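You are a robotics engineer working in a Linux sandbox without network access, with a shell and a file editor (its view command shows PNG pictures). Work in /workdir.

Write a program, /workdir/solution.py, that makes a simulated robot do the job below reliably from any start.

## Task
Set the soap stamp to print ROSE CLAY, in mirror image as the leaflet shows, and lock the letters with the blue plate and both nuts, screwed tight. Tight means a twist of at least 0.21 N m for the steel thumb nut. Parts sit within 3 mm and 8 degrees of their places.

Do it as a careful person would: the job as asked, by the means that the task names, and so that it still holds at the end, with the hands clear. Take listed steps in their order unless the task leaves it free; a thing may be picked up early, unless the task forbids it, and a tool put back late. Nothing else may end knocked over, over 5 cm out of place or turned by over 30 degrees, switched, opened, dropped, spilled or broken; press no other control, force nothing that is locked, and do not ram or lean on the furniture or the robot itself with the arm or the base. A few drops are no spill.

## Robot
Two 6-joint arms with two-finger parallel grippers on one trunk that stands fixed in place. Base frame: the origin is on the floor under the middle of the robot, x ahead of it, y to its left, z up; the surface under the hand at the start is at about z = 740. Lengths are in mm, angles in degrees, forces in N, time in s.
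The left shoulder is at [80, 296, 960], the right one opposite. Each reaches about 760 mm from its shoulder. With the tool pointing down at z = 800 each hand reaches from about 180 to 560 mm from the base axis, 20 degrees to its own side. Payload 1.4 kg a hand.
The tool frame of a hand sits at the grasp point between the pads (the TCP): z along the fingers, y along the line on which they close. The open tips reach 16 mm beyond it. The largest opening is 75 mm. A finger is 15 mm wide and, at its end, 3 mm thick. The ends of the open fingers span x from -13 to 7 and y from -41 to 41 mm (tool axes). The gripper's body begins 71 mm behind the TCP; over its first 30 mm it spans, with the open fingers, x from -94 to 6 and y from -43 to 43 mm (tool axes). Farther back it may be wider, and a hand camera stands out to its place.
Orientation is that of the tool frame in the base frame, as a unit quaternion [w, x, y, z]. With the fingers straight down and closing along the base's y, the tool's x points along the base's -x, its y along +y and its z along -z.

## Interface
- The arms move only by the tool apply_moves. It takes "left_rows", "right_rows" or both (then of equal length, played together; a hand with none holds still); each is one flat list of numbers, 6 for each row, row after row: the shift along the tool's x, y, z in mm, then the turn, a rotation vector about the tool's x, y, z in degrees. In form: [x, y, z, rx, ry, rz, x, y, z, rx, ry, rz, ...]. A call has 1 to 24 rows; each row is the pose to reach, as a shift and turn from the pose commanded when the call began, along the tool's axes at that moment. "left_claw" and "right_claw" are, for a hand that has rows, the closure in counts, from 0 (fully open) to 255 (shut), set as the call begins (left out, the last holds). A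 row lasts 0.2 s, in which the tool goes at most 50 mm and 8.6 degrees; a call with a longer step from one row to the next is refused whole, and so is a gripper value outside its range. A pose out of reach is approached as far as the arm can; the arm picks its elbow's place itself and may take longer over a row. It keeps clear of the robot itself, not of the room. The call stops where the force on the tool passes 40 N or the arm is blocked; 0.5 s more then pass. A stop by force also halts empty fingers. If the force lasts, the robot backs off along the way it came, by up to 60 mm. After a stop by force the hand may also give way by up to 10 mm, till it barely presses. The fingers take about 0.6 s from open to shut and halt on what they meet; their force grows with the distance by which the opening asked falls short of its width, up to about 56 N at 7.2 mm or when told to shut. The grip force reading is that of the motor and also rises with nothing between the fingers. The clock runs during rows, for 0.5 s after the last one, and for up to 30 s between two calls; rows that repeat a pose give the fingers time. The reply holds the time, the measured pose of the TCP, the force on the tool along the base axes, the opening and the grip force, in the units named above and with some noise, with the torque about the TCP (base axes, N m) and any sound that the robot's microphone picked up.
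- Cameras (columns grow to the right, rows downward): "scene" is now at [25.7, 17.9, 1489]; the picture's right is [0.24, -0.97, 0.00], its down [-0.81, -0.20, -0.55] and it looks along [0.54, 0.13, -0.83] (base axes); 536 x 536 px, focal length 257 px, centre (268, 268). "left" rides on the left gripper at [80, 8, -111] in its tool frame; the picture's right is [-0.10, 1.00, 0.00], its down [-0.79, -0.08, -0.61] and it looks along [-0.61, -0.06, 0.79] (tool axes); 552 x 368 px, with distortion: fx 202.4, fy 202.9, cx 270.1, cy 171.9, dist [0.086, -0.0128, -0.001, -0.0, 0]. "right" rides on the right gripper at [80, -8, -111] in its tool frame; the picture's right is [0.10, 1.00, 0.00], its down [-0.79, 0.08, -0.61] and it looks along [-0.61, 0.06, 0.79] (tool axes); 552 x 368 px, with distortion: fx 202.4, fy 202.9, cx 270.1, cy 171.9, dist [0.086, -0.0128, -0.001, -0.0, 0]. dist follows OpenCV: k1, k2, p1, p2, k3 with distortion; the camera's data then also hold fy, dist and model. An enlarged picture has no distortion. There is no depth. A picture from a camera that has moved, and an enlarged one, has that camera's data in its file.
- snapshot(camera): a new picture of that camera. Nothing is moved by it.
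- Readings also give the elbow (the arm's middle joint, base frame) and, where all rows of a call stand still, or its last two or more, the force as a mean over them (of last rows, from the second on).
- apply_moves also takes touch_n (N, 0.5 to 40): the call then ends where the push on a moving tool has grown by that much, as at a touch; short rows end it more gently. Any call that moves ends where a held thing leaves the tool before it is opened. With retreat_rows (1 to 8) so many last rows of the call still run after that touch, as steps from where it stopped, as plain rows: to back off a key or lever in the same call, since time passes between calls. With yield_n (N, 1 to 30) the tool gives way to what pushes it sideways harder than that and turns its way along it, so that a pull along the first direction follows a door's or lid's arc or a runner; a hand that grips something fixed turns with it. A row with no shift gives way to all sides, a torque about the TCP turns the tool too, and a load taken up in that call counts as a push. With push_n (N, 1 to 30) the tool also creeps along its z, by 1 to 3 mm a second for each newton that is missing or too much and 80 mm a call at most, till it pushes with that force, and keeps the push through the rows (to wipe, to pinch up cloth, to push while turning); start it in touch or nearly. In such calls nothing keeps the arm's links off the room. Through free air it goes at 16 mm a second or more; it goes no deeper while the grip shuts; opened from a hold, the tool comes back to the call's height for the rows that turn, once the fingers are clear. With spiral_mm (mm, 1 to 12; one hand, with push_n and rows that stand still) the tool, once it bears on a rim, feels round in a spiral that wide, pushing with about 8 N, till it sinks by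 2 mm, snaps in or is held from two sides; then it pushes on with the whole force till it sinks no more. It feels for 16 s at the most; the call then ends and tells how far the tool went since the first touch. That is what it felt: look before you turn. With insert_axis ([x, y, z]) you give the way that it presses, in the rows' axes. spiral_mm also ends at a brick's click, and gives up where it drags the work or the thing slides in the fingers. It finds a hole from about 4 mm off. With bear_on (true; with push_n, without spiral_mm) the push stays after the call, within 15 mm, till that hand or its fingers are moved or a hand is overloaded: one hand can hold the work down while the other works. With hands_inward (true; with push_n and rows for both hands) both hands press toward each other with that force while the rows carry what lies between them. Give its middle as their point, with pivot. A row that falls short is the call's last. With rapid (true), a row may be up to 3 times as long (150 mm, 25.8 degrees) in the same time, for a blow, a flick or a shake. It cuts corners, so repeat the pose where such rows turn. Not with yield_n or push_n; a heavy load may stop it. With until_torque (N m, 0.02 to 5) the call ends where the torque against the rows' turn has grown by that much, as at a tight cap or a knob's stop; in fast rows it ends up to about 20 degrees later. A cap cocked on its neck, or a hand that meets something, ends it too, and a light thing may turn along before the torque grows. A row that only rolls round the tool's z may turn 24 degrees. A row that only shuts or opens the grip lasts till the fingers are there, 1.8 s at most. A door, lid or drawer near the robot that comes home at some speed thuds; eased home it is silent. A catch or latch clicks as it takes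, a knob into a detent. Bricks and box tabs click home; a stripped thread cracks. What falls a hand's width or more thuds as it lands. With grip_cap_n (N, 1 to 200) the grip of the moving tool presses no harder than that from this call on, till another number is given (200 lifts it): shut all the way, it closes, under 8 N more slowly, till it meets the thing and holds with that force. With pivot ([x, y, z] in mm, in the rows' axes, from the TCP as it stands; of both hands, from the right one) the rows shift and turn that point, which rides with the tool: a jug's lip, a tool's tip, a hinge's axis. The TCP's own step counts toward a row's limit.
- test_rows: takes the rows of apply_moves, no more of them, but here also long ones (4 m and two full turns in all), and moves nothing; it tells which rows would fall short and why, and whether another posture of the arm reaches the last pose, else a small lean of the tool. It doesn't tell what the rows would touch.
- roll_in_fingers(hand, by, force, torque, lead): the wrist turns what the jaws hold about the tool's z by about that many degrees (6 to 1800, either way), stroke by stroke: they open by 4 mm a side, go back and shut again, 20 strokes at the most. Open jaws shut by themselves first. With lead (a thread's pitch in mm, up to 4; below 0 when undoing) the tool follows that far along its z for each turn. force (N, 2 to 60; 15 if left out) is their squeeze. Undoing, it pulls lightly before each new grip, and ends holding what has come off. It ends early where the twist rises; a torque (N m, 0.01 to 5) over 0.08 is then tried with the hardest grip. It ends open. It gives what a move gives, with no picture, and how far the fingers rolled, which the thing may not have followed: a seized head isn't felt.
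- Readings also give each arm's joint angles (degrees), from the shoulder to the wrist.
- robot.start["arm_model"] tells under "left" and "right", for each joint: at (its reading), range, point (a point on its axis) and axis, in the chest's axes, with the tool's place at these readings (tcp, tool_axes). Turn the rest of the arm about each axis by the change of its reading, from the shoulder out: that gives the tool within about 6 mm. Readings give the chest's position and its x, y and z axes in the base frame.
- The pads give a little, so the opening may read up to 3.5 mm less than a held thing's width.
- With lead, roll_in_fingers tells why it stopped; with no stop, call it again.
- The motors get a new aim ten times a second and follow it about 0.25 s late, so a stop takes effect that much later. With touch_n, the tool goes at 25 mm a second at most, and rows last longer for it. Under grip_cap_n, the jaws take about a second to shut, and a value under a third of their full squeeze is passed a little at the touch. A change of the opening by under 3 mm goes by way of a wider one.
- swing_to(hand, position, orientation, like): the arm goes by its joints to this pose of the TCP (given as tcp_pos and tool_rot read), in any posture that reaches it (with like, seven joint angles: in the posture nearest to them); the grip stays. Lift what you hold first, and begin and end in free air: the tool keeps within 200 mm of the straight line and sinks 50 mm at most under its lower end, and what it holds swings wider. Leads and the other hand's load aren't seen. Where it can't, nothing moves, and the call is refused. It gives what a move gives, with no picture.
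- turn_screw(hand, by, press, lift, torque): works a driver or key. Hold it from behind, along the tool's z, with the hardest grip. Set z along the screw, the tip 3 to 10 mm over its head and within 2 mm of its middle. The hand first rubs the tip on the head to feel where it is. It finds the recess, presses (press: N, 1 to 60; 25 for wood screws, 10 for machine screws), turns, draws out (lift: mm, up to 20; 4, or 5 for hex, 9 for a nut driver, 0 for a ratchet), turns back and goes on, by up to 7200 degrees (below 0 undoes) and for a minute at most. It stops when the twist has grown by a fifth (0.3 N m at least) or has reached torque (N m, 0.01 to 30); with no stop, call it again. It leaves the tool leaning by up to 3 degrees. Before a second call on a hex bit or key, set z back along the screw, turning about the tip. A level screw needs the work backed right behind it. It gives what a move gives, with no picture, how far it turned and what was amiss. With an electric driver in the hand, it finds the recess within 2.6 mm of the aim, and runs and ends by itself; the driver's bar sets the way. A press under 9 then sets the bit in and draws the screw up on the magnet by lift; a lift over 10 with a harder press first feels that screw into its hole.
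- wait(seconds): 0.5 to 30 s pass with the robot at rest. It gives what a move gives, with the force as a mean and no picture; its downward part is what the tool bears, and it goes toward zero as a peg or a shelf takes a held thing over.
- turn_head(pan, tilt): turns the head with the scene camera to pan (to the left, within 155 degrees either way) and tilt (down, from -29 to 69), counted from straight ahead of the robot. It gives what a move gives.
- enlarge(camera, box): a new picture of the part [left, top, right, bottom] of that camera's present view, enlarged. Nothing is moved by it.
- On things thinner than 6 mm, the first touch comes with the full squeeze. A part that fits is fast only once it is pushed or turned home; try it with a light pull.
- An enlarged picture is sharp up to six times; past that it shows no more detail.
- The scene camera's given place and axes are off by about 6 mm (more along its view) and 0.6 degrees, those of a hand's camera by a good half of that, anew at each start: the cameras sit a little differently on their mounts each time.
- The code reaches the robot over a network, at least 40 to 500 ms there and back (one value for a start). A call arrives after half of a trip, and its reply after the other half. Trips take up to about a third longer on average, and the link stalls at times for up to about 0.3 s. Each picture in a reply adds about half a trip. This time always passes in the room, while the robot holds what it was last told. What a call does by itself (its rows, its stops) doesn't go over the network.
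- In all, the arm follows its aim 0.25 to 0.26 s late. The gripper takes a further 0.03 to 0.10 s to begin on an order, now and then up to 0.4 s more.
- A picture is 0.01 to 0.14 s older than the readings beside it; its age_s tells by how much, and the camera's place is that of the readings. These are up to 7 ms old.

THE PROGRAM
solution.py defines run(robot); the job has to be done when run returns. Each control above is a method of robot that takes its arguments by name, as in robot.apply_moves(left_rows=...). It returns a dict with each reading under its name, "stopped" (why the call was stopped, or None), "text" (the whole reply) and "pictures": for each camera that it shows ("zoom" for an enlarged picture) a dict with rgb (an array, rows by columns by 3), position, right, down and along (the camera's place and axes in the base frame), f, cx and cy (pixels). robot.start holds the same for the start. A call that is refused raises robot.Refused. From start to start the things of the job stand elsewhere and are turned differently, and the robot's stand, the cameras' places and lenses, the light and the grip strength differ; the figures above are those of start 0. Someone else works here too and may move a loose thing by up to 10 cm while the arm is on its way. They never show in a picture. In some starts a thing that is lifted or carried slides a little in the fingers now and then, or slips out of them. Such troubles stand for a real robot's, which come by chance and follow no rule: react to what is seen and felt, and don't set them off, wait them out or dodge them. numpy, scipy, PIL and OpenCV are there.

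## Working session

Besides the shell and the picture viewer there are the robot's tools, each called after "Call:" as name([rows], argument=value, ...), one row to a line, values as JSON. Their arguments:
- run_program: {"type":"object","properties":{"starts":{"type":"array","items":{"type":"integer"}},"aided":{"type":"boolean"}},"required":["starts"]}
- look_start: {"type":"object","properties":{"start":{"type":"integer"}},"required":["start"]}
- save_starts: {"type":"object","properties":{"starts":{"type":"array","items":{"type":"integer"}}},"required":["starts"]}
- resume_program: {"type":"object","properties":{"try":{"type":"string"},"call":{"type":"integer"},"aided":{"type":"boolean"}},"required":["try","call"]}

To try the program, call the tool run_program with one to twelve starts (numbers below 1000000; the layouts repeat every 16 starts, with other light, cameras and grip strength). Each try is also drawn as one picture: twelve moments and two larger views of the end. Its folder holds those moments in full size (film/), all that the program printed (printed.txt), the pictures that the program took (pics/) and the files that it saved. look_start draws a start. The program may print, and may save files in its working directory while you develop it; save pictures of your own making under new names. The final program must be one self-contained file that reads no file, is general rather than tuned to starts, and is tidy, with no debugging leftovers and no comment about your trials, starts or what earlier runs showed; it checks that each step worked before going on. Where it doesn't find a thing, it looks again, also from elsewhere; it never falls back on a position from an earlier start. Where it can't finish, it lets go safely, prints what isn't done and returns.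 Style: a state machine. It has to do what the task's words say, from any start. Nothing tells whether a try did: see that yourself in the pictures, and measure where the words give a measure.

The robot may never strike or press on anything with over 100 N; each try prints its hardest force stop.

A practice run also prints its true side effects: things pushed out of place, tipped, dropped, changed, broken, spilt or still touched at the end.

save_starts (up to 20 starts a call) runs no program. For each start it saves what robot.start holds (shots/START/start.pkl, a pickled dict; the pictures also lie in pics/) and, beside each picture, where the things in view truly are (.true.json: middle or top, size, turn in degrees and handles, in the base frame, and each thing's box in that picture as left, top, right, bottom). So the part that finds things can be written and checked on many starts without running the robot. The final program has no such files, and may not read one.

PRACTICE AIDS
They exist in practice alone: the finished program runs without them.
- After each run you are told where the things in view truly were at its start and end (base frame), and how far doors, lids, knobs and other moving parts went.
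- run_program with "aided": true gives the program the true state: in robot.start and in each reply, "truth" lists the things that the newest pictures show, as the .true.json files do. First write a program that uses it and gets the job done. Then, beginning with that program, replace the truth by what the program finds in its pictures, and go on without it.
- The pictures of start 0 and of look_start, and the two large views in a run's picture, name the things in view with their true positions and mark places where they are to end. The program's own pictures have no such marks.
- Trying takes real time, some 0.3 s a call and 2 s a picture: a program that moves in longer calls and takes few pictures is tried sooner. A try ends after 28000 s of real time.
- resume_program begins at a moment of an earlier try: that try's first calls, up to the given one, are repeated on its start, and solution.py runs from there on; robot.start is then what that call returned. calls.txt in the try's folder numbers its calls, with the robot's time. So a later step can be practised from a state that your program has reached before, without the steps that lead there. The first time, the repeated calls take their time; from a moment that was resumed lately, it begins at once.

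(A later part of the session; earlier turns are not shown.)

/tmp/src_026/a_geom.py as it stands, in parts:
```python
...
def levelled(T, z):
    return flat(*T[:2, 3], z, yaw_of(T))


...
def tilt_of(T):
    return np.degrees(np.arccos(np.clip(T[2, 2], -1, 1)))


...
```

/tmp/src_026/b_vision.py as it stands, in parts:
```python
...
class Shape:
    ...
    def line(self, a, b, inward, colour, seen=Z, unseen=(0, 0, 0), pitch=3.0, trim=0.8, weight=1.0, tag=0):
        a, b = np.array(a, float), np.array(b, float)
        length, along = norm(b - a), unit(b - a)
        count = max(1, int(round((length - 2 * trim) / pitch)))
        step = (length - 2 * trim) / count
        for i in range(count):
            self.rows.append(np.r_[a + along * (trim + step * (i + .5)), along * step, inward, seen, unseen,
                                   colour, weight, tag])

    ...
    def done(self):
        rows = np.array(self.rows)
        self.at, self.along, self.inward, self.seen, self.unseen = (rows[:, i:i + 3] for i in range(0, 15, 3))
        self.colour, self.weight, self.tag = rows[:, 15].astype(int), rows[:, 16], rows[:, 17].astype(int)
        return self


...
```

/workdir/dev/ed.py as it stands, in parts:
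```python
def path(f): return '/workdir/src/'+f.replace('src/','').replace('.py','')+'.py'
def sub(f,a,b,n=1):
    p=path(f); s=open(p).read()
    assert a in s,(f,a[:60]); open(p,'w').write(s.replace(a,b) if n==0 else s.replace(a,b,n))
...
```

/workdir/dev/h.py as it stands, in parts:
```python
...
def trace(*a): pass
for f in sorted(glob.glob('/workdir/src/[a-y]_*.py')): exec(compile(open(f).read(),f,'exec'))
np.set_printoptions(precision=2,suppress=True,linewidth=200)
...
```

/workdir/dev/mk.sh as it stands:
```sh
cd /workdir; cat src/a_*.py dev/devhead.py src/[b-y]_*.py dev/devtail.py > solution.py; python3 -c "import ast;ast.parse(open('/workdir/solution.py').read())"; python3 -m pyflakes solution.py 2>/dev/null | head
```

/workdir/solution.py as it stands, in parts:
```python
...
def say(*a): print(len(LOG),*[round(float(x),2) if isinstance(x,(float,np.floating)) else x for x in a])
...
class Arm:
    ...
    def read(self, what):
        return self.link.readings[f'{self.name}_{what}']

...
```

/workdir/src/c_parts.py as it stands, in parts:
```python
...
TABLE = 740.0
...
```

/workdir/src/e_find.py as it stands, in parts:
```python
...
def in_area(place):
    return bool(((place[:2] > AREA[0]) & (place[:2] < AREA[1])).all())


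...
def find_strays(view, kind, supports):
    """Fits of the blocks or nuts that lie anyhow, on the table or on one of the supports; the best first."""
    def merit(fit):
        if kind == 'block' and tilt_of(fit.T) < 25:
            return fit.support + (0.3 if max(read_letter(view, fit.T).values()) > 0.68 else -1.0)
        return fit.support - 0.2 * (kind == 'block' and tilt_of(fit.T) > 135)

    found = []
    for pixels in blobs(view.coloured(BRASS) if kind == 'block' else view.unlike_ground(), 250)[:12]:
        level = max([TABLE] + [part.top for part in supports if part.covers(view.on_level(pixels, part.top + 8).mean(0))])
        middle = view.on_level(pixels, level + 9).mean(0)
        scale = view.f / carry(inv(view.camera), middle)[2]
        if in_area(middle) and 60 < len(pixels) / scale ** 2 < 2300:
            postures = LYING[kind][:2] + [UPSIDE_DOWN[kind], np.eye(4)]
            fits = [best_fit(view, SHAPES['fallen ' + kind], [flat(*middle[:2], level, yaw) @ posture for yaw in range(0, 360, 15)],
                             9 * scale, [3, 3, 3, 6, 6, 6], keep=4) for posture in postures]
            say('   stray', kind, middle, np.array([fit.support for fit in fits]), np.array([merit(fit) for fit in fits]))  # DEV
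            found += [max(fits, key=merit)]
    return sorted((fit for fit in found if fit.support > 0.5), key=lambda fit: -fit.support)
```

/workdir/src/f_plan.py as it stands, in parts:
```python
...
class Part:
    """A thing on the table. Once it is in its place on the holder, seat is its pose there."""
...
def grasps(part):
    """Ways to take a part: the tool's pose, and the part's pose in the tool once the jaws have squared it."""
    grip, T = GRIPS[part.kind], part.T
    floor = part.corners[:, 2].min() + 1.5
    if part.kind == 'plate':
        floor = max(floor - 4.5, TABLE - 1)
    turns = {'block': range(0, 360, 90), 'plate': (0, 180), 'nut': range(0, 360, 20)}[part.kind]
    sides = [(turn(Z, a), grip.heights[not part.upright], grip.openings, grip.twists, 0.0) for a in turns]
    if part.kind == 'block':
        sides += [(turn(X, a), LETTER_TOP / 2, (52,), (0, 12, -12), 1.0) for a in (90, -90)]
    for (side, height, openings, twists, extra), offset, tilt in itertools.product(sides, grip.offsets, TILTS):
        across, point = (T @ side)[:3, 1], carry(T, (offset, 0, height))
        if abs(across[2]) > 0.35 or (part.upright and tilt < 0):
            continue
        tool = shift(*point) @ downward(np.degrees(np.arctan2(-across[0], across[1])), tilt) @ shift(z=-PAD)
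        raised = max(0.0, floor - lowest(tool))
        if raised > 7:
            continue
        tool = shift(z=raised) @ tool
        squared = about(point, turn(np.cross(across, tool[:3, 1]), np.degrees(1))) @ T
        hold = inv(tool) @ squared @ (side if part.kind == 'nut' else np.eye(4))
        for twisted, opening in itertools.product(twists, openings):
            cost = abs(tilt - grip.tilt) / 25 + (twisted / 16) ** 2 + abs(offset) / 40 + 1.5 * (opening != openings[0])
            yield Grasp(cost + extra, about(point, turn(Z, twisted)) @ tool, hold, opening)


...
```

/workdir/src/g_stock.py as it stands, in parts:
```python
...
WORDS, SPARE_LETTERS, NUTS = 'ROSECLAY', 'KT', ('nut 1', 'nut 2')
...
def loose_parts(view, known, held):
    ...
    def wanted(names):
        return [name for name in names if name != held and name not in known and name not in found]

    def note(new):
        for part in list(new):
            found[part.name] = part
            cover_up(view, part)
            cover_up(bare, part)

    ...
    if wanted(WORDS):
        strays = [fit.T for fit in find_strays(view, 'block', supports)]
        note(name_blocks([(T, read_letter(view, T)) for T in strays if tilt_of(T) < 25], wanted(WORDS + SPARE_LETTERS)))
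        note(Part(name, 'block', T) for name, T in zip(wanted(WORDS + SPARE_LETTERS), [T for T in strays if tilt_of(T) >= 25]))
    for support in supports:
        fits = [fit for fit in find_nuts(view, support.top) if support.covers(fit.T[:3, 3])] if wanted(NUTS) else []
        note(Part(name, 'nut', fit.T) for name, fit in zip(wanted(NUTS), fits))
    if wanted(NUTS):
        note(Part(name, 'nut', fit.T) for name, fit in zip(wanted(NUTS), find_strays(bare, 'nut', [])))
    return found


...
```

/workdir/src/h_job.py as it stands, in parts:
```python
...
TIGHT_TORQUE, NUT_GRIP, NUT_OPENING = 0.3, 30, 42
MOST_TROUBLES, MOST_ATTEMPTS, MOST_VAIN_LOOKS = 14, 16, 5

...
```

```bash
cd /workdir && sed -n 300,600p src/h_job.py
```

```text
            arm.touch_down()
        hold = inv(untwist(twist(inv(tool) @ arm.tool) * (1, 0, 1, 0, 1, 0))) @ grasp.hold
        arm.rise(TRAVEL_HEIGHT, 0, grip_cap_n=200)
        self.hold = hold
        if not self.holding():
            raise Trouble(f'the jaws have missed {part.name}')
        return self.deliver

    def deliver(self):
        """Go on with the part in the jaws, to the table or to the holder."""
        if self.move.spot is not None:
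            return self.set_down
        self.way = self.planner().way(self.arm, self.hold)
        if self.way.cost == np.inf:
            return self.decide
        return {'block': self.set_letter, 'plate': self.set_plate, 'nut': self.start_nut}[self.part.kind]

    def set_down(self):
        arm, part, spot = self.arm, self.part, self.move.spot
        self.use(arm)
        tool = setting(part.kind, self.hold, spot)
        if tool is not None:
            arm.travel(arm.raised(tool, tool[2, 3] + 40), TRAVEL_HEIGHT)
            self.check_hold()
            tool = setting(part.kind, self.hold, spot)
        if tool is None:
            return self.decide
        if arm.descend(shift(z=2) @ tool, tolerance=4) > 12:
            raise Trouble(f'{part.name} does not get down to the table')
        arm.touch_down()
        say('TOUCH', twist(inv(tool) @ arm.tool))  # DEV
        fallen, part.T = not part.upright, levelled(arm.tool @ inv(tool) @ shift(*spot[:3, 3]), spot[2, 3]) @ pose(axes=spot[:3, :3])
        self.release(self.move.grasp.opening, arm.aim[2, 3] + 45)
        if fallen:
            return self.survey
        self.sight(part)
        return self.decide

    def nudge(self):
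        """Push a part that cannot be gripped where it lies."""
        part, before, plan = self.part, self.part.T, self.planner().nudge()
        self.attempts[part.name] += 1
        if plan is None or self.attempts[part.name] > MOST_ATTEMPTS:
            raise Trouble(f'no way found to move {part.name}')
        _, arm, start, step = plan
        say('NUDGE', part.name, arm.name, plan.cost, start[:3, 3], tilt_in(inv(start)), step)  # DEV
        self.use(arm)
        if part.T is not before:
            return self.decide
        arm.travel(arm.raised(start, start[2, 3] + 50), TRAVEL_HEIGHT, opening=30)
        self.sight(part)
        if norm(twist(inv(before) @ part.T)) > 15:
            return self.decide
        start = shift(*carry(part.T @ inv(before), start[:3, 3]) - start[:3, 3]) @ start
        arm.play([arm.aim] * 2, 0)
        if arm.descend(start) > 6:
            raise Trouble(f'the hand does not get down beside {part.name}')
        arm.play(arm.line(arm.aim, shift(*step) @ arm.aim, 6) + [shift(*step - 5 * unit(step)) @ arm.aim])
        self.setbacks.append((arm, start))
        self.release(None, TRAVEL_HEIGHT)
        return self.survey

    def first_pose(self):
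        return self.H @ self.way.steps[0].pose @ inv(self.hold)

    def go_in(self, aside):
        """Look at the part and at the holder from a little aside, then follow the way; the part's pose from its seat."""
        arm = self.arm
        self.use(arm)
        for _ in range(3):
            arm.travel(self.H @ shift(*aside) @ inv(self.H) @ self.first_pose(), TRAVEL_HEIGHT + 10)
            self.check_hold()
            before = self.H
            self.sight_holder((12, 40))
            if norm(twist(inv(before) @ self.H)) < 10:
                break
        arm.descend(self.first_pose(), tolerance=99)
        if self.part.kind != 'plate':
            self.sight_holder()
        say('   hover', hover_note(self))  # DEV
        lag = shift(*arm.lag * (.5, .5, 0))
        arm.play([pressing(arm.side, lag @ arm.reading_for(self.H @ P @ inv(self.hold)), self.H[:3, :3] @ force)
                  for P, force in self.way.steps[1:]])
        say('SUNK', twist(self.off_seat()))  # DEV
        return self.off_seat()

    def off_seat(self):
        return inv(self.H @ self.way.seat) @ self.arm.tool @ self.hold

    def back_out(self):
        """The part has not gone in: lift it out, to try another way."""
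        self.setbacks.append((self.arm, self.first_pose()))
        self.arm.slacken()
        self.arm.rise(self.arm.reading[2, 3] + 35)
        return self.decide

    def set_letter(self):
        arm, part, off = self.arm, self.part, self.go_in((0, 0, 22))
        if off[2, 3] > 6 or norm(off[:2, 3]) > 9 or not self.holding():
            return self.back_out
        self.release(22, arm.reading[2, 3] + 50)
        self.seat(self.way.seat)
        if not shows_letter(self.sight_holder(), part.T, part.name, slack=2, least=0.45, margin=0.07):
            raise Trouble(f'{part.name} is not seen in its pocket')
        return self.decide

    def set_plate(self):
        low_side = np.sign(self.way.steps[0].pose[1, 2])
        if self.go_in((0, -60 * low_side, 20))[2, 3] > 5 or not self.holding():
            return self.back_out
        self.release(72, self.arm.reading[2, 3] + 45)
        self.seat(self.way.seat)
        return self.press_plate

    def press_plate(self):
        """Rub the plate home over the feet of the studs, with the shut fingers between the rows of letters."""
        def tip(half, tilt):
            return self.H @ shift(z=HOLDER_TOP + PLATE_TOP) @ downward(half, tilt) @ shift(z=-15.5)

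        _, arm, half, tilt = min(((strain(arm, tip(half, tilt)) + tilt / 20 + 2 * (arm is not self.arm), arm, half, tilt)
                                  for arm in self.arms for half in (0, 180) for tilt in (0, 10, 20, 30, 40)),
                                 key=lambda option: option[0])
        self.use(arm)
        arm.travel(arm.raised(tip(half, tilt), tip(half, tilt)[2, 3] + 30), arm.aim[2, 3], opening=0)
        self.sight_holder((12, 40))
        arm.descend(shift(z=5) @ tip(half, tilt), tolerance=3)
        rubs = [4.5 * np.sin(a) * way for way in (Y, X, X) for a in np.arange(1, 8) * 2 * np.pi / 7]
        forces = [down * Z for down in (1.5, 0, -1.5, -3, -4.5)] + [self.H[:3, :3] @ rub - 6 * Z for rub in rubs]
        arm.play([pressing(arm.side, arm.reading_for(tip(half, tilt)), force) for force in forces])
        say('PRESSED', twist(inv(tip(half, tilt)) @ arm.tool))  # DEV
        arm.slacken()
        arm.rise(arm.reading[2, 3] + 50)
        if plate_height(self.sight_holder(), self.H) < 1.5:
            return self.decide
        self.attempts['press'] += 1
        if self.attempts['press'] % 3 == 0:
            raise Trouble('the plate does not lie flat on the holder')
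        return self.press_plate

    def start_nut(self):
        """A nut that has caught on its thread does not follow a light pull up and outward."""
        arm = self.arm
        self.go_in((0, 0, 14))
        low = arm.reading
        pulled = [pressing(arm.side, low, 5.5 * Z + out * np.sign(self.way.seat[0, 3]) * self.H[:3, 0]) for out in (0, 5)]
        arm.play([pulled[0]] * 3 + arm.line(*pulled, 8) + [pulled[1]] * 2)
        asked, followed = ((T[:3, 3] - low[:3, 3]) * (1, 1, 0) for T in (pulled[1], arm.reading))
        say('PULL', asked, arm.reading[:3, 3] - low[:3, 3], followed @ asked / (asked @ asked), twist(self.off_seat()))  # DEV
        if followed @ asked > 0.45 * (asked @ asked) or norm(self.off_seat()[:2, 3]) > 12 or not self.holding():
            return self.back_out
        arm.play([low] * 2)
        self.release(NUT_OPENING, arm.aim[2, 3] + 35)
        self.seat(self.way.seat)
        return self.tighten

    def tighten(self):
        """Turn the nut down stroke by stroke until it takes the torque."""
        part, options = self.part, []
        for arm, tilt in itertools.product(self.arms, (0, 10, 20, 30)):
            hold = inv(shift(z=14) @ downward(0, tilt) @ shift(z=-PAD))
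            start, sweep = stroke(arm, part.place, hold)
            options.append((sweep - abs(tilt - 8) - 30 * (arm is not self.arm), arm, hold, start, sweep))
        _, arm, hold, start, sweep = max(options, key=lambda option: option[0])
        if sweep < 60:
            raise Trouble('the nut is out of reach')
        self.use(arm)

        def at(angle, up=0.0):
            return flat(*carry(self.H, part.seat[:3, 3] + up * Z), start - angle) @ inv(hold)

        arm.travel(at(0, 35), TRAVEL_HEIGHT, opening=NUT_OPENING)
        self.sight_holder((12, 40))
        if arm.descend(at(0), tolerance=3) > 6:
            raise Trouble('the hand does not get down round the nut')
        angles = np.linspace(0, sweep, int(np.ceil(sweep / 20)) + 1)
        aims, stud = [arm.reading_for(at(a)) for a in angles], part.seat[0, 3]
        for _ in range(int(3000 / sweep)):
            if stud in self.snug:
                if self.takes_torque():
                    self.release(NUT_OPENING, arm.aim[2, 3] + 45)
                    return self.check_nut
                self.snug.remove(stud)
            else:
                reply = arm.play([aims[0]] * 4 + aims[1:], 0, rapid=True, grip_cap_n=NUT_GRIP, until_torque=TIGHT_TORQUE)
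                say('STROKE', arm.read('wrist_torque'), twist(inv(self.H @ part.seat) @ arm.tool @ hold))  # DEV
                if reply['stopped']:
                    self.snug.add(stud)
                elif not self.holding():
                    raise Trouble('the jaws have lost the nut')
            self.tight.clear()
            turned = (start - yaw_of(arm.aim @ hold) + 30) % 360 - 30
            back = [aim for aim, a in zip(aims, angles) if a < turned - 2][::-1] or aims[:1]
            arm.play([arm.aim] * 2 + back + aims[:1], NUT_OPENING, rapid=True)
        raise Trouble('the nut does not get tight')

    def takes_torque(self):
        """Twist a little, slowly and with the hardest grip, and tell whether the nut stands against it."""
        arm, axis = self.arm, self.part.place
        arm.play([arm.aim] * 4, 0, grip_cap_n=200)
        for aim in [about(axis, turn(Z, -angle)) @ arm.reading for angle in (4.5, 7, 9.5)]:
            arm.play([aim] * 3)
            say('TWIST', arm.read('wrist_torque'))  # DEV
            if not self.holding():
                raise Trouble('the jaws have lost the nut')
            if arm.read('wrist_torque')[2] > 0.4:
                return True
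        return False

    def check_nut(self):
        """A tight nut has to be down on the plate."""
        view = self.sight_holder()
        view.free[:] = 1
        T = seated_nut(view, self.H, self.part.seat)
        if T is None or T[2, 3] > self.part.place[2] + 3.5:
            raise Trouble('the nut is not seen down on the plate')
        self.tight.add(self.part.seat[0, 3])
        return self.decide

    def drag(self):
        """Draw the holder nearer by one of its studs."""
        holder, (_, arm, tools, _, _) = self.parts['holder'], self.drag_plan
        before = holder.T
        self.use(arm)
        if holder.T is not before:
            return self.decide
        self.attempts['holder'] += 1
        if self.attempts['holder'] > 10:
            raise Trouble('the holder does not come nearer')
        arm.travel(arm.raised(tools[0], tools[0][2, 3] + 32), TRAVEL_HEIGHT, opening=30)
        self.sight_holder((15, 40))
        if norm(twist(inv(before) @ holder.T)) > 8:
            return self.decide
        tools = [holder.T @ inv(before) @ tool for tool in tools]
        if arm.descend(tools[0]) > 5:
            raise Trouble('the hand does not get down to the stud')
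        arm.play([arm.aim] * 3, 0, grip_cap_n=200)
        goals, pull = [arm.reading_for(tool) for tool in tools], 10 * unit(tools[-1][:3, 3] - tools[0][:3, 3])
        for stage in [goals[i:i + 4] for i in range(0, len(goals), 4)] + [goals[-1:]] * 2:
            if not 3 < arm.opening < 11:
                raise Trouble('the jaws have lost the stud')
            try:
                arm.play([pressing(arm.side, goal, pull - 2 * Z) for goal in stage + stage[-1:]])
            except Trouble:  # the soft arm has given all that it can; the survey tells how far the holder came
                break
            short = (stage[-1][:3, 3] - arm.reading[:3, 3]) * (1, 1, 0)
            say('DRAG', pull, short, twist(arm.reading @ inv(stage[-1]))[3:], arm.reading[2, 3] - stage[-1][2, 3])  # DEV
            if stage[-1] is goals[-1] and norm(short) < 8:
                break
            pull = pull + 0.16 * short
            pull *= min(1.0, 22 / norm(pull))
        self.release(30, TRAVEL_HEIGHT)
        return self.survey

    def recover(self):
        """Get the hand clear, keeping only what it still holds well, and look at the table anew."""
        arm = self.arm
        if arm is not None and arm.parked_at is None:
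            self.setbacks.append((arm, arm.tool))
            if self.hold is not None and not self.holding():
                self.hold = None
            arm.slacken()
            arm.rise(TRAVEL_HEIGHT, min(75, arm.opening + 10) if self.hold is None else None)
        return self.survey

    def give_up(self):
        """Tell what is left to do, and put down what is held."""
        print('not done:', ', '.join(self.undone()))
        if self.hold is not None:
            self.move = self.planner().by_the_table([self.as_held()])
            if self.move.arm:
                self.set_down()
        return self.withdraw

    def withdraw(self):
        if self.arm is not None and self.arm.parked_at is None:
            self.release(min(75, self.arm.opening + 12), TRAVEL_HEIGHT)
        for arm in self.arms:
            self.park(arm)


def run(robot):
    Job(robot).run()
```

```bash
cd /workdir && cat > dev/final.py <<'E'
import re,glob,ast
s=''.join(open(f).read() for f in sorted(glob.glob('/workdir/src/[a-y]_*.py')))
s=''.join(l for l in s.splitlines(True) if not l.rstrip().endswith('# DEV'))
s=open('/workdir/dev/header.txt').read()+s
ast.parse(s)
assert 'say(' not in s and 'DEV' not in s and 'tag' not in re.sub('stage','',s), 'leftovers'
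open('/workdir/solution.py','w').write(s)
print(len(s.splitlines()),'lines; longest',max(map(len,s.splitlines())))
E
cat > dev/header.txt <<'E'
"""Sets a soap stamp to print ROSE CLAY and locks the letters with the plate and both nuts.

The scene camera takes stock of the table, and the hands' cameras put each pose right by fitting the parts'
edges. A planner chooses the arm and the grasp. The state machine Job, at the end of the file, does the steps.
"""
E
python3 - <<'E'
import re
for f in ['src/b_vision.py','src/c_parts.py']:
    s=open(f).read()
    s=re.sub(r', tag=\d+\+\(\w+>0\)','',s)
    s=re.sub(r', tag=\d+\+10\*\(height<1\)','',s)
    s=re.sub(r', tag=\d+','',s)
    s=s.replace("""            self.rows.append(np.r_[a + along * (trim + step * (i + .5)), along * step, inward, seen, unseen,
                                   colour, weight, tag])""","""            self.rows.append(np.r_[a + along * (trim + step * (i + .5)), along * step, inward, seen, unseen, colour, weight])""")
    s=s.replace("self.colour, self.weight, self.tag = rows[:, 15].astype(int), rows[:, 16], rows[:, 17].astype(int)","self.colour, self.weight = rows[:, 15].astype(int), rows[:, 16]")
    open(f,'w').write(s)
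E
grep -n "tag" src/*.py dev/rp.py | grep -v stage; python3 dev/final.py; cat dev/sum.sh; cat dev/q.sh; cat dev/rp.py | head -80; nproc
```

```text
2092 lines; longest 133
# usage: sum.sh RUN from to : moves and troubles
sh /workdir/dev/p.sh $1 $2 $3 | awk '/MOVE/{printf "%s:%s/%s/t%.0f%s ", $1,$3=="nut"?"nut"$4:$3, substr($3=="nut"?$5:$4,1,1), $3=="nut"?$8:$7, ($0 ~ /None/)?"":">T"; next} /SUNK/{gsub(/[][]/,""); printf "(%.0f,%.0f,%.0f) ",$3,$4,$5; next} /STATE drag/{printf "%s:DRAG ",$1; next} /NUDGE/{printf "%s:NUDGE ",$1; next} /STATE survey/{printf "%s:Sv ",$1; next} /STATE tighten/{printf "%s:TIGHTEN ",$1; next} /on purpose/{printf "[DROP] "; next} /^[A-Za-z]/{s=substr($0,1,75); if (s==last) printf "[=] "; else printf "[!! %s] ", s; last=s; next}'; echo
sh /workdir/dev/p.sh $1 $2 $3 | grep -v 'letter [ROSECLAY] .*brass\|innov\|STATE\|refit' | sed "s/{'stops so far.*//" | cut -c1-${W:-175}
import sys; sys.path.insert(0,'/workdir/dev')
from h import *
import h as _h, pickle
for n in ('hover_note','true_note','snap'): setattr(_h,n,lambda *a:'')
stock_note=_h.stock_note=lambda job,found:' '.join(f"{n}{'*' if p.seat is not None else ''}({p.place[0]:.0f},{p.place[1]:.0f},{p.place[2]:.0f},{yaw_of(p.T):.0f}"+(f",t{tilt_of(p.T):.0f}" if tilt_of(p.T)>1 else '')+')' for n,p in found.items())
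def ov(L,end):
    return overview(replay(L,max(i for i in range(1,end+1) if L[i-1][0]=='turn_head')))
class FakeLink:
    def __init__(s,L,i): s.L,s.i,s.readings=L,i,state(L,i+1)
    def __call__(s,c,**k):
        assert s.L[s.i][0]==c,(s.i,c,s.L[s.i][0]); s.i+=1; r=s.L[s.i-1][2]
        if 'clock' in r: s.readings=r
        return {**r,'pictures':{n:pic(s.L,s.i) for n in r.get('pictures',{})}}
def restore(run,call,st=None):
    L=load(run); S=[s for s in pickle.load(open(glob.glob(f'/workdir/runs/{run}*/snaps.pkl')[0],'rb')) if s['call']<=call and st in (None,s['state'])][-1]
    job=Job.__new__(Job); job.link=FakeLink(L,S['call']); job.arms=[]
    for d in S['arms']:
        a=Arm.__new__(Arm); vars(a).update(d); a.errors=Errors(a.side); vars(a.errors).update(d['errors']); a.link=job.link; a.adrift=False; a.parked_at=None; a.fingers_found=True; job.arms.append(a)
    N={a.name:a for a in job.arms}; job.parts={p[0]:Part(*p) for p in S['parts']}; job.part=S['part'] and job.parts.get(S['part'][0],Part(*S['part']))
    job.arm=N.get(S['arm']); job.hold=S['hold']; job.setbacks=[(N[n],T) for n,T in S['setbacks']]; job.tight=S['tight']; job.snug=set(); job.attempts=collections.Counter(); job.surveyed=True; job.vain_looks=0
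    return job
def quiet():
    _h.say=lambda *a:None
2
```

```bash
cd /workdir && python3 - <<'E'
import sys; sys.path.insert(0,'dev')
from ed import *
sub('src/e_find.py',"""    return sorted((fit for fit in found if fit.support > 0.5), key=lambda fit: -fit.support)""",
"""    least = 0.5 if kind == 'block' else 0.74
    return sorted((fit for fit in found if fit.support > least and in_area(fit.T[:3, 3])), key=lambda fit: -fit.support)""")
sub('src/g_stock.py',"""        note(Part(name, 'nut', fit.T) for name, fit in zip(wanted(NUTS), find_strays(bare, 'nut', [])))""",
"""        note(Part(name, 'nut', levelled(fit.T, TABLE) if tilt_of(fit.T) < 10 else fit.T)
             for name, fit in zip(wanted(NUTS), find_strays(bare, 'nut', [])))""")
sub('src/f_plan.py',"abs(across[2]) > 0.35","abs(across[2]) > 0.5")
sub('src/h_job.py',"= 14, 16, 5","= 24, 20, 5")
E
sh dev/mk.sh
```

```text
(no output)
```

Call:
run_program(starts=[64,65,66,67,68,69,70,71,72,73,74,75], aided=true)

```text
start 64: the program ran to its end; ended at 758 s after 387 calls; force stops 0; side effects: none; picture: runs/032_start64/film.png
truly, at the start (base frame, mm): stamp holder middle [565.0, 152.0, 759.0], turned 90.0 degrees; letter r block middle [550.0, 373.0, 755.0], turned -109.0 degrees; letter o block middle [680.0, 208.0, 755.0], turned 131.0 degrees; letter s block middle [631.0, 174.0, 755.0], turned 50.0 degrees; letter e block middle [510.0, 340.0, 755.0], turned -8.0 degrees; letter c block middle [556.0, 308.0, 755.0], turned 47.0 degrees; letter l block middle [383.0, 390.0, 755.0], turned -76.0 degrees; letter a block middle [409.0, 178.0, 755.0], turned 66.0 degrees; letter y block middle [665.0, 18.0, 755.0], turned -50.0 degrees; keeper plate middle [517.0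, -99.0, 759.0], turned -124.0 degrees; steel thumb nut middle [420.0, 128.0, 749.0], turned -55.0 degrees; steel thumb nut middle [450.0, 45.0, 749.0], turned -165.0 degrees; letter k block middle [468.0, 395.0, 755.0], turned -90.0 degrees; plate rest middle [517.0, -99.0, 748.0], turned -124.0 degrees; letter t block middle [598.0, 395.0, 755.0], turned -90.0 degrees
truly, at the end (base frame, mm): stamp holder middle [457.0, 263.0, 759.0], turned 131.0 degrees; letter r block middle [426.0, 273.0, 766.0], turned 131.0 degrees; letter o block middle [437.0, 259.0, 766.0], turned -49.0 degrees; letter s block middle [450.0, 245.0, 766.0], turned -49.0 degrees; letter e block middle [462.0, 230.0, 766.0], turned 131.0 degrees; letter c block middle [451.0, 296.0, 766.0], turned 131.0 degrees; letter l block middle [463.0, 281.0, 766.0], turned 130.0 degrees; letter a block middle [476.0, 267.0, 766.0], turned 130.0 degrees; letter y block middle [488.0, 252.0, 766.0], turned 130.0 degrees; keeper plate middle [457.0, 262.0, 766.0], turned -49.0 degrees; steel thumb nut middle [504.0, 208.0, 778.0], turned 11.0 degrees; steel thumb nut middle [410.0, 318.0, 778.0], turned -87.0 degrees; letter k block middle [468.0, 395.0, 755.0], turned -90.0 degrees; letter t block middle [598.0, 395.0, 755.0], turned -90.0 degrees

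start 65: the program ran to its end; ended at 665 s after 342 calls; force stops 0; side effects: none; picture: runs/032_start65/film.png
truly, at the start (base frame, mm): stamp holder middle [361.0, 149.0, 759.0], turned 162.0 degrees; letter r block middle [667.0, 161.0, 755.0], turned -1.0 degrees; letter o block middle [571.0, 172.0, 755.0], turned 37.0 degrees; letter s block middle [533.0, 85.0, 755.0], turned -54.0 degrees; letter e block middle [547.0, 352.0, 755.0], turned -78.0 degrees; letter c block middle [491.0, 158.0, 755.0], turned -85.0 degrees; letter a block middle [491.0, 20.0, 755.0], turned -171.0 degrees; letter y block middle [591.0, 131.0, 755.0], turned -169.0 degrees; keeper plate middle [489.0, -146.0, 759.0], turned -113.0 degrees; steel thumb nut middle [626.0, 9.0, 749.0], turned -102.0 degrees; steel thumb nut middle [645.0, -84.0, 749.0], turned 116.0 degrees; plate rest middle [489.0, -146.0, 748.0], turned -113.0 degrees; letter k block middle [468.0, 345.0, 755.0], turned -90.0 degrees; letter t block middle [598.0, 345.0, 755.0], turned -90.0 degrees
truly, at the end (base frame, mm): stamp holder middle [360.0, 149.0, 759.0], turned 162.0 degrees; letter r block middle [328.0, 142.0, 766.0], turned 162.0 degrees; letter o block middle [346.0, 136.0, 766.0], turned -18.0 degrees; letter s block middle [364.0, 130.0, 766.0], turned -18.0 degrees; letter e block middle [382.0, 124.0, 766.0], turned 162.0 degrees; letter c block middle [339.0, 174.0, 766.0], turned 162.0 degrees; letter l block middle [357.0, 168.0, 766.0], turned 162.0 degrees; letter a block middle [375.0, 162.0, 766.0], turned 162.0 degrees; letter y block middle [393.0, 156.0, 766.0], turned 162.0 degrees; keeper plate middle [361.0, 149.0, 766.0], turned 162.0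 degrees; steel thumb nut middle [429.0, 126.0, 778.0], turned -51.0 degrees; steel thumb nut middle [292.0, 171.0, 778.0], turned 0.0 degrees; letter k block middle [468.0, 345.0, 755.0], turned -90.0 degrees; letter t block middle [598.0, 345.0, 755.0], turned -90.0 degrees

start 66: the program ran to its end; ended at 1732 s after 846 calls; force stops 0; side effects: none; picture: runs/032_start66/film.png
truly, at the start (base frame, mm): stamp holder middle [526.0, 64.0, 759.0], turned -93.0 degrees; letter r block middle [501.0, -113.0, 755.0], turned -176.0 degrees; letter o block middle [610.0, 44.0, 755.0], turned -92.0 degrees; letter s block middle [426.0, -123.0, 755.0], turned 165.0 degrees; letter e block middle [437.0, -73.0, 755.0], turned 57.0 degrees; letter c block middle [508.0, 219.0, 755.0], turned 13.0 degrees; letter l block middle [407.0, 39.0, 755.0], turned 172.0 degrees; letter a block middle [559.0, 338.0, 755.0], turned 99.0 degrees; letter y block middle [727.0, 289.0, 755.0], turned -134.0 degrees; keeper plate middle [581.0, -210.0, 759.0], turned -105.0 degrees; steel thumb nut middle [621.0, -29.0, 749.0], turned -97.0 degrees; steel thumb nut middle [471.0, -316.0, 749.0], turned -90.0 degrees; letter k block middle [468.0, 295.0, 755.0], turned -90.0 degrees; plate rest middle [581.0, -210.0, 748.0], turned -105.0 degrees; letter t block middle [598.0, 295.0, 755.0], turned -90.0 degrees
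truly, at the end (base frame, mm): stamp holder middle [424.0, 124.0, 759.0], turned -49.0 degrees; letter r block middle [455.0, 114.0, 766.0], turned -49.0 degrees; letter o block middle [443.0, 128.0, 766.0], turned 131.0 degrees; letter s block middle [430.0, 143.0, 766.0], turned 131.0 degrees; letter e block middle [418.0, 157.0, 766.0], turned -49.0 degrees; letter c block middle [430.0, 92.0, 766.0], turned -49.0 degrees; letter l block middle [417.0, 106.0, 766.0], turned -49.0 degrees; letter a block middle [405.0, 120.0, 766.0], turned -49.0 degrees; letter y block middle [392.0, 135.0, 766.0], turned -49.0 degrees; keeper plate middle [423.0, 124.0, 766.0], turned -49.0 degrees; steel thumb nut middle [471.0, 70.0, 778.0], turned -78.0 degrees; steel thumb nut middle [377.0, 178.0, 778.0], turned -41.0 degrees; letter k block middle [468.0, 295.0, 755.0], turned -90.0 degrees; letter t block middle [598.0, 295.0, 755.0], turned -90.0 degrees

start 67: the program ran to its end; ended at 661 s after 352 calls; force stops 0; side effects: none; picture: runs/032_start67/film.png
truly, at the start (base frame, mm): stamp holder middle [543.0, 150.0, 759.0], turned -90.0 degrees; letter r block middle [466.0, 125.0, 755.0], turned -125.0 degrees; letter o block middle [615.0, 119.0, 755.0], turned -65.0 degrees; letter s block middle [423.0, 96.0, 755.0], turned -116.0 degrees; letter e block middle [657.0, 14.0, 755.0], turned -168.0 degrees; letter c block middle [633.0, 245.0, 755.0], turned 59.0 degrees; letter l block middle [399.0, 254.0, 755.0], turned -115.0 degrees; letter a block middle [476.0, 304.0, 755.0], turned 122.0 degrees; letter y block middle [539.0, 25.0, 755.0], turned 170.0 degrees; keeper plate middle [459.0, -72.0, 759.0], turned -82.0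 degrees; steel thumb nut middle [418.0, 177.0, 749.0], turned -19.0 degrees; steel thumb nut middle [686.0, 109.0, 749.0], turned 127.0 degrees; plate rest middle [459.0, -72.0, 748.0], turned -82.0 degrees; letter k block middle [468.0, 395.0, 755.0], turned -90.0 degrees; letter t block middle [598.0, 395.0, 755.0], turned -90.0 degrees
truly, at the end (base frame, mm): stamp holder middle [499.0, 262.0, 759.0], turned -73.0 degrees; letter r block middle [523.0, 240.0, 766.0], turned -73.0 degrees; letter o block middle [518.0, 258.0, 766.0], turned -73.0 degrees; letter s block middle [512.0, 276.0, 766.0], turned 107.0 degrees; letter e block middle [507.0, 294.0, 766.0], turned -73.0 degrees; letter c block middle [491.0, 230.0, 766.0], turned -73.0 degrees; letter l block middle [485.0, 248.0, 766.0], turned -73.0 degrees; letter a block middle [480.0, 266.0, 766.0], turned -73.0 degrees; letter y block middle [474.0, 285.0, 766.0], turned -73.0 degrees; keeper plate middle [498.0, 262.0, 766.0], turned -73.0 degrees; steel thumb nut middle [520.0, 193.0, 778.0], turned 44.0 degrees; steel thumb nut middle [478.0, 331.0, 778.0], turned -151.0 degrees; letter k block middle [468.0, 395.0, 755.0], turned -90.0 degrees; letter t block middle [598.0, 395.0, 755.0], turned -90.0 degrees

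start 68: the program ran to its end; ended at 986 s after 468 calls; force stops 0; side effects: none; picture: runs/032_start68/film.png
truly, at the start (base frame, mm): stamp holder middle [609.0, 49.0, 759.0], turned 173.0 degrees; letter r block middle [348.0, 293.0, 755.0], turned 11.0 degrees; letter o block middle [386.0, 223.0, 755.0], turned 2.0 degrees; letter s block middle [608.0, 126.0, 755.0], turned -8.0 degrees; letter e block middle [522.0, 458.0, 755.0], turned -36.0 degrees; letter c block middle [518.0, 376.0, 755.0], turned -13.0 degrees; letter l block middle [548.0, 147.0, 755.0], turned -33.0 degrees; letter a block middle [480.0, 109.0, 755.0], turned -168.0 degrees; letter y block middle [588.0, -72.0, 755.0], turned -170.0 degrees; keeper plate middle [488.0, -161.0, 759.0], turned -119.0 degrees; steel thumb nut middle [468.0, 17.0, 749.0], turned -13.0 degrees; steel thumb nut middle [444.0, 168.0, 749.0], turned 138.0 degrees; plate rest middle [488.0, -161.0, 748.0], turned -119.0 degrees; letter k block middle [468.0, 345.0, 755.0], turned -90.0 degrees
truly, at the end (base frame, mm): stamp holder middle [415.0, 91.0, 759.0], turned 169.0 degrees; letter r block middle [384.0, 80.0, 766.0], turned 169.0 degrees; letter o block middle [402.0, 76.0, 766.0], turned -11.0 degrees; letter s block middle [421.0, 73.0, 766.0], turned 169.0 degrees; letter e block middle [440.0, 69.0, 766.0], turned 169.0 degrees; letter c block middle [391.0, 113.0, 766.0], turned 169.0 degrees; letter l block middle [409.0, 110.0, 766.0], turned 169.0 degrees; letter a block middle [427.0, 106.0, 766.0], turned 169.0 degrees; letter y block middle [446.0, 102.0, 766.0], turned 169.0 degrees; keeper plate middle [416.0, 91.0, 766.0], turned 169.0 degrees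; steel thumb nut middle [486.0, 77.0, 778.0], turned 35.0 degrees; steel thumb nut middle [345.0, 105.0, 778.0], turned 179.0 degrees; letter k block middle [468.0, 345.0, 755.0], turned -90.0 degrees; letter t block middle [598.0, 345.0, 755.0], turned -90.0 degrees

start 69: the program ran to its end; ended at 846 s after 446 calls; force stops 0; side effects: none; picture: runs/032_start69/film.png
truly, at the start (base frame, mm): stamp holder middle [423.0, -97.0, 759.0], turned -18.0 degrees; letter r block middle [449.0, 106.0, 755.0], turned -7.0 degrees; letter o block middle [642.0, 429.0, 755.0], turned 156.0 degrees; letter s block middle [537.0, 116.0, 755.0], turned 79.0 degrees; letter e block middle [628.0, 200.0, 755.0], turned 27.0 degrees; letter c block middle [568.0, 256.0, 755.0], turned -11.0 degrees; letter l block middle [614.0, 269.0, 755.0], turned 166.0 degrees; letter a block middle [522.0, 316.0, 755.0], turned -159.0 degrees; letter y block middle [502.0, 74.0, 755.0], turned -161.0 degrees; keeper plate middle [624.0, -56.0, 759.0], turned -105.0 degrees; steel thumb nut middle [522.0, 174.0, 749.0], turned -115.0 degrees; steel thumb nut middle [380.0, -202.0, 749.0], turned 149.0 degrees; letter k block middle [468.0, 345.0, 755.0], turned -90.0 degrees; plate rest middle [624.0, -56.0, 748.0], turned -105.0 degrees; letter t block middle [598.0, 345.0, 755.0], turned -90.0 degrees
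truly, at the end (base frame, mm): stamp holder middle [422.0, -98.0, 759.0], turned -18.0 degrees; letter r block middle [454.0, -90.0, 766.0], turned -18.0 degrees; letter o block middle [436.0, -85.0, 766.0], turned 163.0 degrees; letter s block middle [418.0, -79.0, 766.0], turned 162.0 degrees; letter e block middle [400.0, -73.0, 766.0], turned -18.0 degrees; letter c block middle [444.0, -123.0, 766.0], turned -18.0 degrees; letter l block middle [426.0, -117.0, 766.0], turned -18.0 degrees; letter a block middle [408.0, -111.0, 766.0], turned -18.0 degrees; letter y block middle [390.0, -105.0, 766.0], turned -18.0 degrees; keeper plate middle [422.0, -98.0, 766.0], turned 162.0 degrees; steel thumb nut middle [491.0, -120.0, 778.0], turned 146.0 degrees; steel thumb nut middle [354.0, -76.0, 778.0], turned -99.0 degrees; letter k block middle [468.0, 345.0, 755.0], turned -90.0 degrees; letter t block middle [598.0, 345.0, 755.0], turned -90.0 degrees

start 70: the program ran to its end; ended at 1013 s after 594 calls; force stops 0; side effects: none; picture: runs/032_start70/film.png
truly, at the start (base frame, mm): stamp holder middle [533.0, 189.0, 759.0], turned -11.0 degrees; letter r block middle [391.0, 192.0, 755.0], turned 89.0 degrees; letter o block middle [571.0, 311.0, 755.0], turned -31.0 degrees; letter s block middle [650.0, -152.0, 755.0], turned 83.0 degrees; letter e block middle [383.0, 294.0, 755.0], turned -24.0 degrees; letter c block middle [305.0, 174.0, 755.0], turned -34.0 degrees; letter l block middle [328.0, 36.0, 755.0], turned 116.0 degrees; letter a block middle [618.0, 427.0, 755.0], turned 11.0 degrees; letter y block middle [405.0, -9.0, 755.0], turned -105.0 degrees; keeper plate middle [561.0, -52.0, 759.0], turned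 -101.0 degrees; steel thumb nut middle [470.0, 61.0, 749.0], turned -101.0 degrees; steel thumb nut middle [354.0, -54.0, 749.0], turned 87.0 degrees; plate rest middle [561.0, -52.0, 748.0], turned -101.0 degrees; letter k block middle [468.0, 345.0, 755.0], turned -90.0 degrees
truly, at the end (base frame, mm): stamp holder middle [467.0, 204.0, 759.0], turned -11.0 degrees; letter r block middle [498.0, 214.0, 766.0], turned -11.0 degrees; letter o block middle [480.0, 218.0, 766.0], turned -11.0 degrees; letter s block middle [461.0, 222.0, 766.0], turned -11.0 degrees; letter e block middle [442.0, 226.0, 766.0], turned -11.0 degrees; letter c block middle [492.0, 181.0, 766.0], turned -12.0 degrees; letter l block middle [473.0, 185.0, 766.0], turned -12.0 degrees; letter a block middle [455.0, 189.0, 766.0], turned -11.0 degrees; letter y block middle [436.0, 193.0, 766.0], turned -11.0 degrees; keeper plate middle [467.0, 203.0, 766.0], turned -11.0 degrees; steel thumb nut middle [538.0, 189.0, 778.0], turned -37.0 degrees; steel thumb nut middle [397.0, 218.0, 778.0], turned 142.0 degrees; letter k block middle [468.0, 345.0, 755.0], turned -90.0 degrees; letter t block middle [598.0, 345.0, 755.0], turned -90.0 degrees

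start 71: the program ran to its end; ended at 614 s after 316 calls; force stops 0; side effects: none; picture: runs/032_start71/film.png
truly, at the start (base frame, mm): stamp holder middle [289.0, 150.0, 759.0], turned 88.0 degrees; letter r block middle [628.0, 168.0, 755.0], turned -140.0 degrees; letter o block middle [380.0, -25.0, 755.0], turned 119.0 degrees; letter s block middle [648.0, -16.0, 755.0], turned -3.0 degrees; letter e block middle [491.0, 10.0, 755.0], turned 107.0 degrees; letter c block middle [545.0, 438.0, 755.0], turned -2.0 degrees; letter l block middle [561.0, -31.0, 755.0], turned -136.0 degrees; letter a block middle [435.0, 203.0, 755.0], turned 149.0 degrees; letter y block middle [578.0, 32.0, 755.0], turned -9.0 degrees; keeper plate middle [481.0, -127.0, 759.0], turned -72.0 degrees; steel thumb nut middle [481.0, 180.0, 749.0], turned -28.0 degrees; steel thumb nut middle [538.0, 142.0, 749.0], turned 102.0 degrees; letter k block middle [468.0, 345.0, 755.0], turned -90.0 degrees; plate rest middle [481.0, -127.0, 748.0], turned -72.0 degrees; letter t block middle [598.0, 345.0, 755.0], turned -90.0 degrees
truly, at the end (base frame, mm): stamp holder middle [289.0, 150.0, 759.0], turned 88.0 degrees; letter r block middle [272.0, 179.0, 766.0], turned 88.0 degrees; letter o block middle [272.0, 160.0, 766.0], turned 88.0 degrees; letter s block middle [271.0, 141.0, 766.0], turned -92.0 degrees; letter e block middle [271.0, 122.0, 766.0], turned 88.0 degrees; letter c block middle [306.0, 178.0, 766.0], turned 88.0 degrees; letter l block middle [306.0, 159.0, 766.0], turned 88.0 degrees; letter a block middle [305.0, 140.0, 766.0], turned 88.0 degrees; letter y block middle [305.0, 121.0, 766.0], turned 88.0 degrees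; keeper plate middle [289.0, 149.0, 766.0], turned -92.0 degrees; steel thumb nut middle [287.0, 78.0, 778.0], turned 0.0 degrees; steel thumb nut middle [291.0, 222.0, 778.0], turned 157.0 degrees; letter k block middle [468.0, 345.0, 755.0], turned -90.0 degrees; letter t block middle [598.0, 345.0, 755.0], turned -90.0 degrees

start 72: the program ran to its end; ended at 894 s after 456 calls; force stops 0; side effects: none; picture: runs/032_start72/film.png
truly, at the start (base frame, mm): stamp holder middle [449.0, -121.0, 759.0], turned 65.0 degrees; letter r block middle [697.0, 307.0, 755.0], turned -123.0 degrees; letter o block middle [439.0, 163.0, 755.0], turned 97.0 degrees; letter s block middle [472.0, 119.0, 755.0], turned -125.0 degrees; letter e block middle [607.0, 195.0, 755.0], turned -69.0 degrees; letter c block middle [537.0, 305.0, 755.0], turned 166.0 degrees; letter l block middle [348.0, 35.0, 755.0], turned 44.0 degrees; letter a block middle [550.0, 123.0, 755.0], turned 121.0 degrees; letter y block middle [596.0, 139.0, 755.0], turned -145.0 degrees; keeper plate middle [581.0, -199.0, 759.0], turned -92.0 degrees; steel thumb nut middle [485.0, -343.0, 749.0], turned 54.0 degrees; steel thumb nut middle [562.0, -61.0, 749.0], turned -42.0 degrees; letter k block middle [468.0, 295.0, 755.0], turned -90.0 degrees; plate rest middle [581.0, -199.0, 748.0], turned -92.0 degrees; letter t block middle [598.0, 295.0, 755.0], turned -90.0 degrees
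truly, at the end (base frame, mm): stamp holder middle [449.0, -121.0, 759.0], turned 64.0 degrees; letter r block middle [445.0, -88.0, 766.0], turned 64.0 degrees; letter o block middle [437.0, -105.0, 766.0], turned 64.0 degrees; letter s block middle [429.0, -122.0, 766.0], turned -115.0 degrees; letter e block middle [421.0, -139.0, 766.0], turned 65.0 degrees; letter c block middle [476.0, -103.0, 766.0], turned 64.0 degrees; letter l block middle [468.0, -120.0, 766.0], turned 64.0 degrees; letter a block middle [460.0, -137.0, 766.0], turned 64.0 degrees; letter y block middle [452.0, -154.0, 766.0], turned 64.0 degrees; keeper plate middle [449.0, -122.0, 766.0], turned -116.0 degrees; steel thumb nut middle [418.0, -186.0, 778.0], turned 145.0 degrees; steel thumb nut middle [480.0, -56.0, 778.0], turned 43.0 degrees; letter k block middle [468.0, 295.0, 755.0], turned -90.0 degrees; letter t block middle [598.0, 295.0, 755.0], turned -90.0 degrees

start 73: the program ran to its end; ended at 1004 s after 452 calls; force stops 0; side effects: none; picture: runs/032_start73/film.png
truly, at the start (base frame, mm): stamp holder middle [527.0, 111.0, 759.0], turned 2.0 degrees; letter r block middle [653.0, 48.0, 755.0], turned -123.0 degrees; letter o block middle [608.0, -31.0, 755.0], turned -89.0 degrees; letter s block middle [637.0, -65.0, 755.0], turned -167.0 degrees; letter e block middle [416.0, 188.0, 755.0], turned -172.0 degrees; letter c block middle [523.0, 292.0, 755.0], turned 50.0 degrees; letter l block middle [393.0, 111.0, 755.0], turned -77.0 degrees; letter a block middle [545.0, 347.0, 755.0], turned 40.0 degrees; letter y block middle [340.0, 121.0, 755.0], turned 78.0 degrees; keeper plate middle [514.0, -127.0, 759.0], turned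 -117.0 degrees; steel thumb nut middle [346.0, 45.0, 749.0], turned 118.0 degrees; steel thumb nut middle [466.0, 11.0, 749.0], turned -145.0 degrees; plate rest middle [514.0, -127.0, 748.0], turned -117.0 degrees; letter k block middle [468.0, 345.0, 755.0], turned -90.0 degrees; letter t block middle [598.0, 345.0, 755.0], turned -90.0 degrees
truly, at the end (base frame, mm): stamp holder middle [436.0, 172.0, 759.0], turned -21.0 degrees; letter r block middle [469.0, 177.0, 766.0], turned -21.0 degrees; letter o block middle [451.0, 184.0, 766.0], turned 160.0 degrees; letter s block middle [433.0, 191.0, 766.0], turned -20.0 degrees; letter e block middle [415.0, 197.0, 766.0], turned -20.0 degrees; letter c block middle [456.0, 146.0, 766.0], turned -21.0 degrees; letter l block middle [439.0, 152.0, 766.0], turned -21.0 degrees; letter a block middle [421.0, 159.0, 766.0], turned -20.0 degrees; letter y block middle [403.0, 166.0, 766.0], turned -20.0 degrees; keeper plate middle [435.0, 171.0, 766.0], turned -20.0 degrees; steel thumb nut middle [503.0, 146.0, 778.0], turned -132.0 degrees; steel thumb nut middle [369.0, 197.0, 778.0], turned -28.0 degrees; letter k block middle [468.0, 345.0, 755.0], turned -90.0 degrees

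start 74: the program ran to its end; ended at 642 s after 364 calls; force stops 0; side effects: none; picture: runs/032_start74/film.png
truly, at the start (base frame, mm): stamp holder middle [529.0, 83.0, 759.0], turned 140.0 degrees; letter r block middle [504.0, 332.0, 755.0], turned 131.0 degrees; letter s block middle [676.0, 65.0, 755.0], turned 112.0 degrees; letter e block middle [475.0, 264.0, 755.0], turned -83.0 degrees; letter c block middle [431.0, 318.0, 755.0], turned 149.0 degrees; letter l block middle [348.0, 121.0, 755.0], turned 81.0 degrees; letter a block middle [589.0, 381.0, 755.0], turned 133.0 degrees; letter y block middle [575.0, 219.0, 755.0], turned -136.0 degrees; keeper plate middle [626.0, -114.0, 759.0], turned -94.0 degrees; steel thumb nut middle [332.0, -103.0, 749.0], turned 43.0 degrees; steel thumb nut middle [477.0, -155.0, 749.0], turned 154.0 degrees; letter k block middle [468.0, 345.0, 755.0], turned -90.0 degrees; plate rest middle [626.0, -114.0, 748.0], turned -94.0 degrees; letter t block middle [598.0, 345.0, 755.0], turned -90.0 degrees
truly, at the end (base frame, mm): stamp holder middle [457.0, 147.0, 759.0], turned 145.0 degrees; letter r block middle [423.0, 149.0, 766.0], turned 145.0 degrees; letter o block middle [439.0, 138.0, 766.0], turned 145.0 degrees; letter s block middle [455.0, 127.0, 766.0], turned -35.0 degrees; letter e block middle [470.0, 117.0, 766.0], turned 145.0 degrees; letter c block middle [443.0, 177.0, 766.0], turned 145.0 degrees; letter l block middle [458.0, 166.0, 766.0], turned 145.0 degrees; letter a block middle [474.0, 155.0, 766.0], turned 145.0 degrees; letter y block middle [490.0, 144.0, 766.0], turned 145.0 degrees; keeper plate middle [458.0, 147.0, 766.0], turned 145.0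 degrees; steel thumb nut middle [398.0, 188.0, 778.0], turned 101.0 degrees; steel thumb nut middle [516.0, 106.0, 778.0], turned -115.0 degrees; letter k block middle [468.0, 345.0, 755.0], turned -90.0 degrees; letter t block middle [598.0, 345.0, 755.0], turned -90.0 degrees

start 75: the program ran to its end; ended at 742 s after 350 calls; force stops 0; side effects: none; picture: runs/032_start75/film.png
truly, at the start (base frame, mm): stamp holder middle [503.0, 94.0, 759.0], turned -4.0 degrees; letter r block middle [523.0, 290.0, 755.0], turned -42.0 degrees; letter o block middle [679.0, -45.0, 755.0], turned -87.0 degrees; letter s block middle [414.0, -91.0, 755.0], turned -96.0 degrees; letter e block middle [473.0, -54.0, 755.0], turned -167.0 degrees; letter c block middle [683.0, 3.0, 755.0], turned -57.0 degrees; letter l block middle [356.0, 183.0, 755.0], turned -41.0 degrees; letter a block middle [492.0, -10.0, 755.0], turned -135.0 degrees; letter y block middle [512.0, -58.0, 755.0], turned 56.0 degrees; keeper plate middle [599.0, -217.0, 759.0], turned -75.0 degrees; steel thumb nut middle [602.0, -39.0, 749.0], turned -62.0 degrees; steel thumb nut middle [471.0, -266.0, 749.0], turned -24.0 degrees; letter k block middle [468.0, 245.0, 755.0], turned -90.0 degrees; letter t block middle [598.0, 245.0, 755.0], turned -90.0 degrees; plate rest middle [599.0, -217.0, 748.0], turned -75.0 degrees
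truly, at the end (base frame, mm): stamp holder middle [387.0, 35.0, 759.0], turned 15.0 degrees; letter r block middle [410.0, 58.0, 766.0], turned 15.0 degrees; letter o block middle [391.0, 54.0, 766.0], turned -165.0 degrees; letter s block middle [373.0, 49.0, 766.0], turned -165.0 degrees; letter e block middle [355.0, 44.0, 766.0], turned 15.0 degrees; letter c block middle [418.0, 26.0, 766.0], turned 15.0 degrees; letter l block middle [400.0, 21.0, 766.0], turned 15.0 degrees; letter a block middle [382.0, 16.0, 766.0], turned 15.0 degrees; letter y block middle [363.0, 11.0, 766.0], turned 15.0 degrees; keeper plate middle [386.0, 34.0, 766.0], turned 15.0 degrees; steel thumb nut middle [456.0, 53.0, 778.0], turned -4.0 degrees; steel thumb nut middle [317.0, 16.0, 778.0], turned 103.0 degrees; letter k block middle [468.0, 245.0, 755.0], turned -90.0 degrees
```

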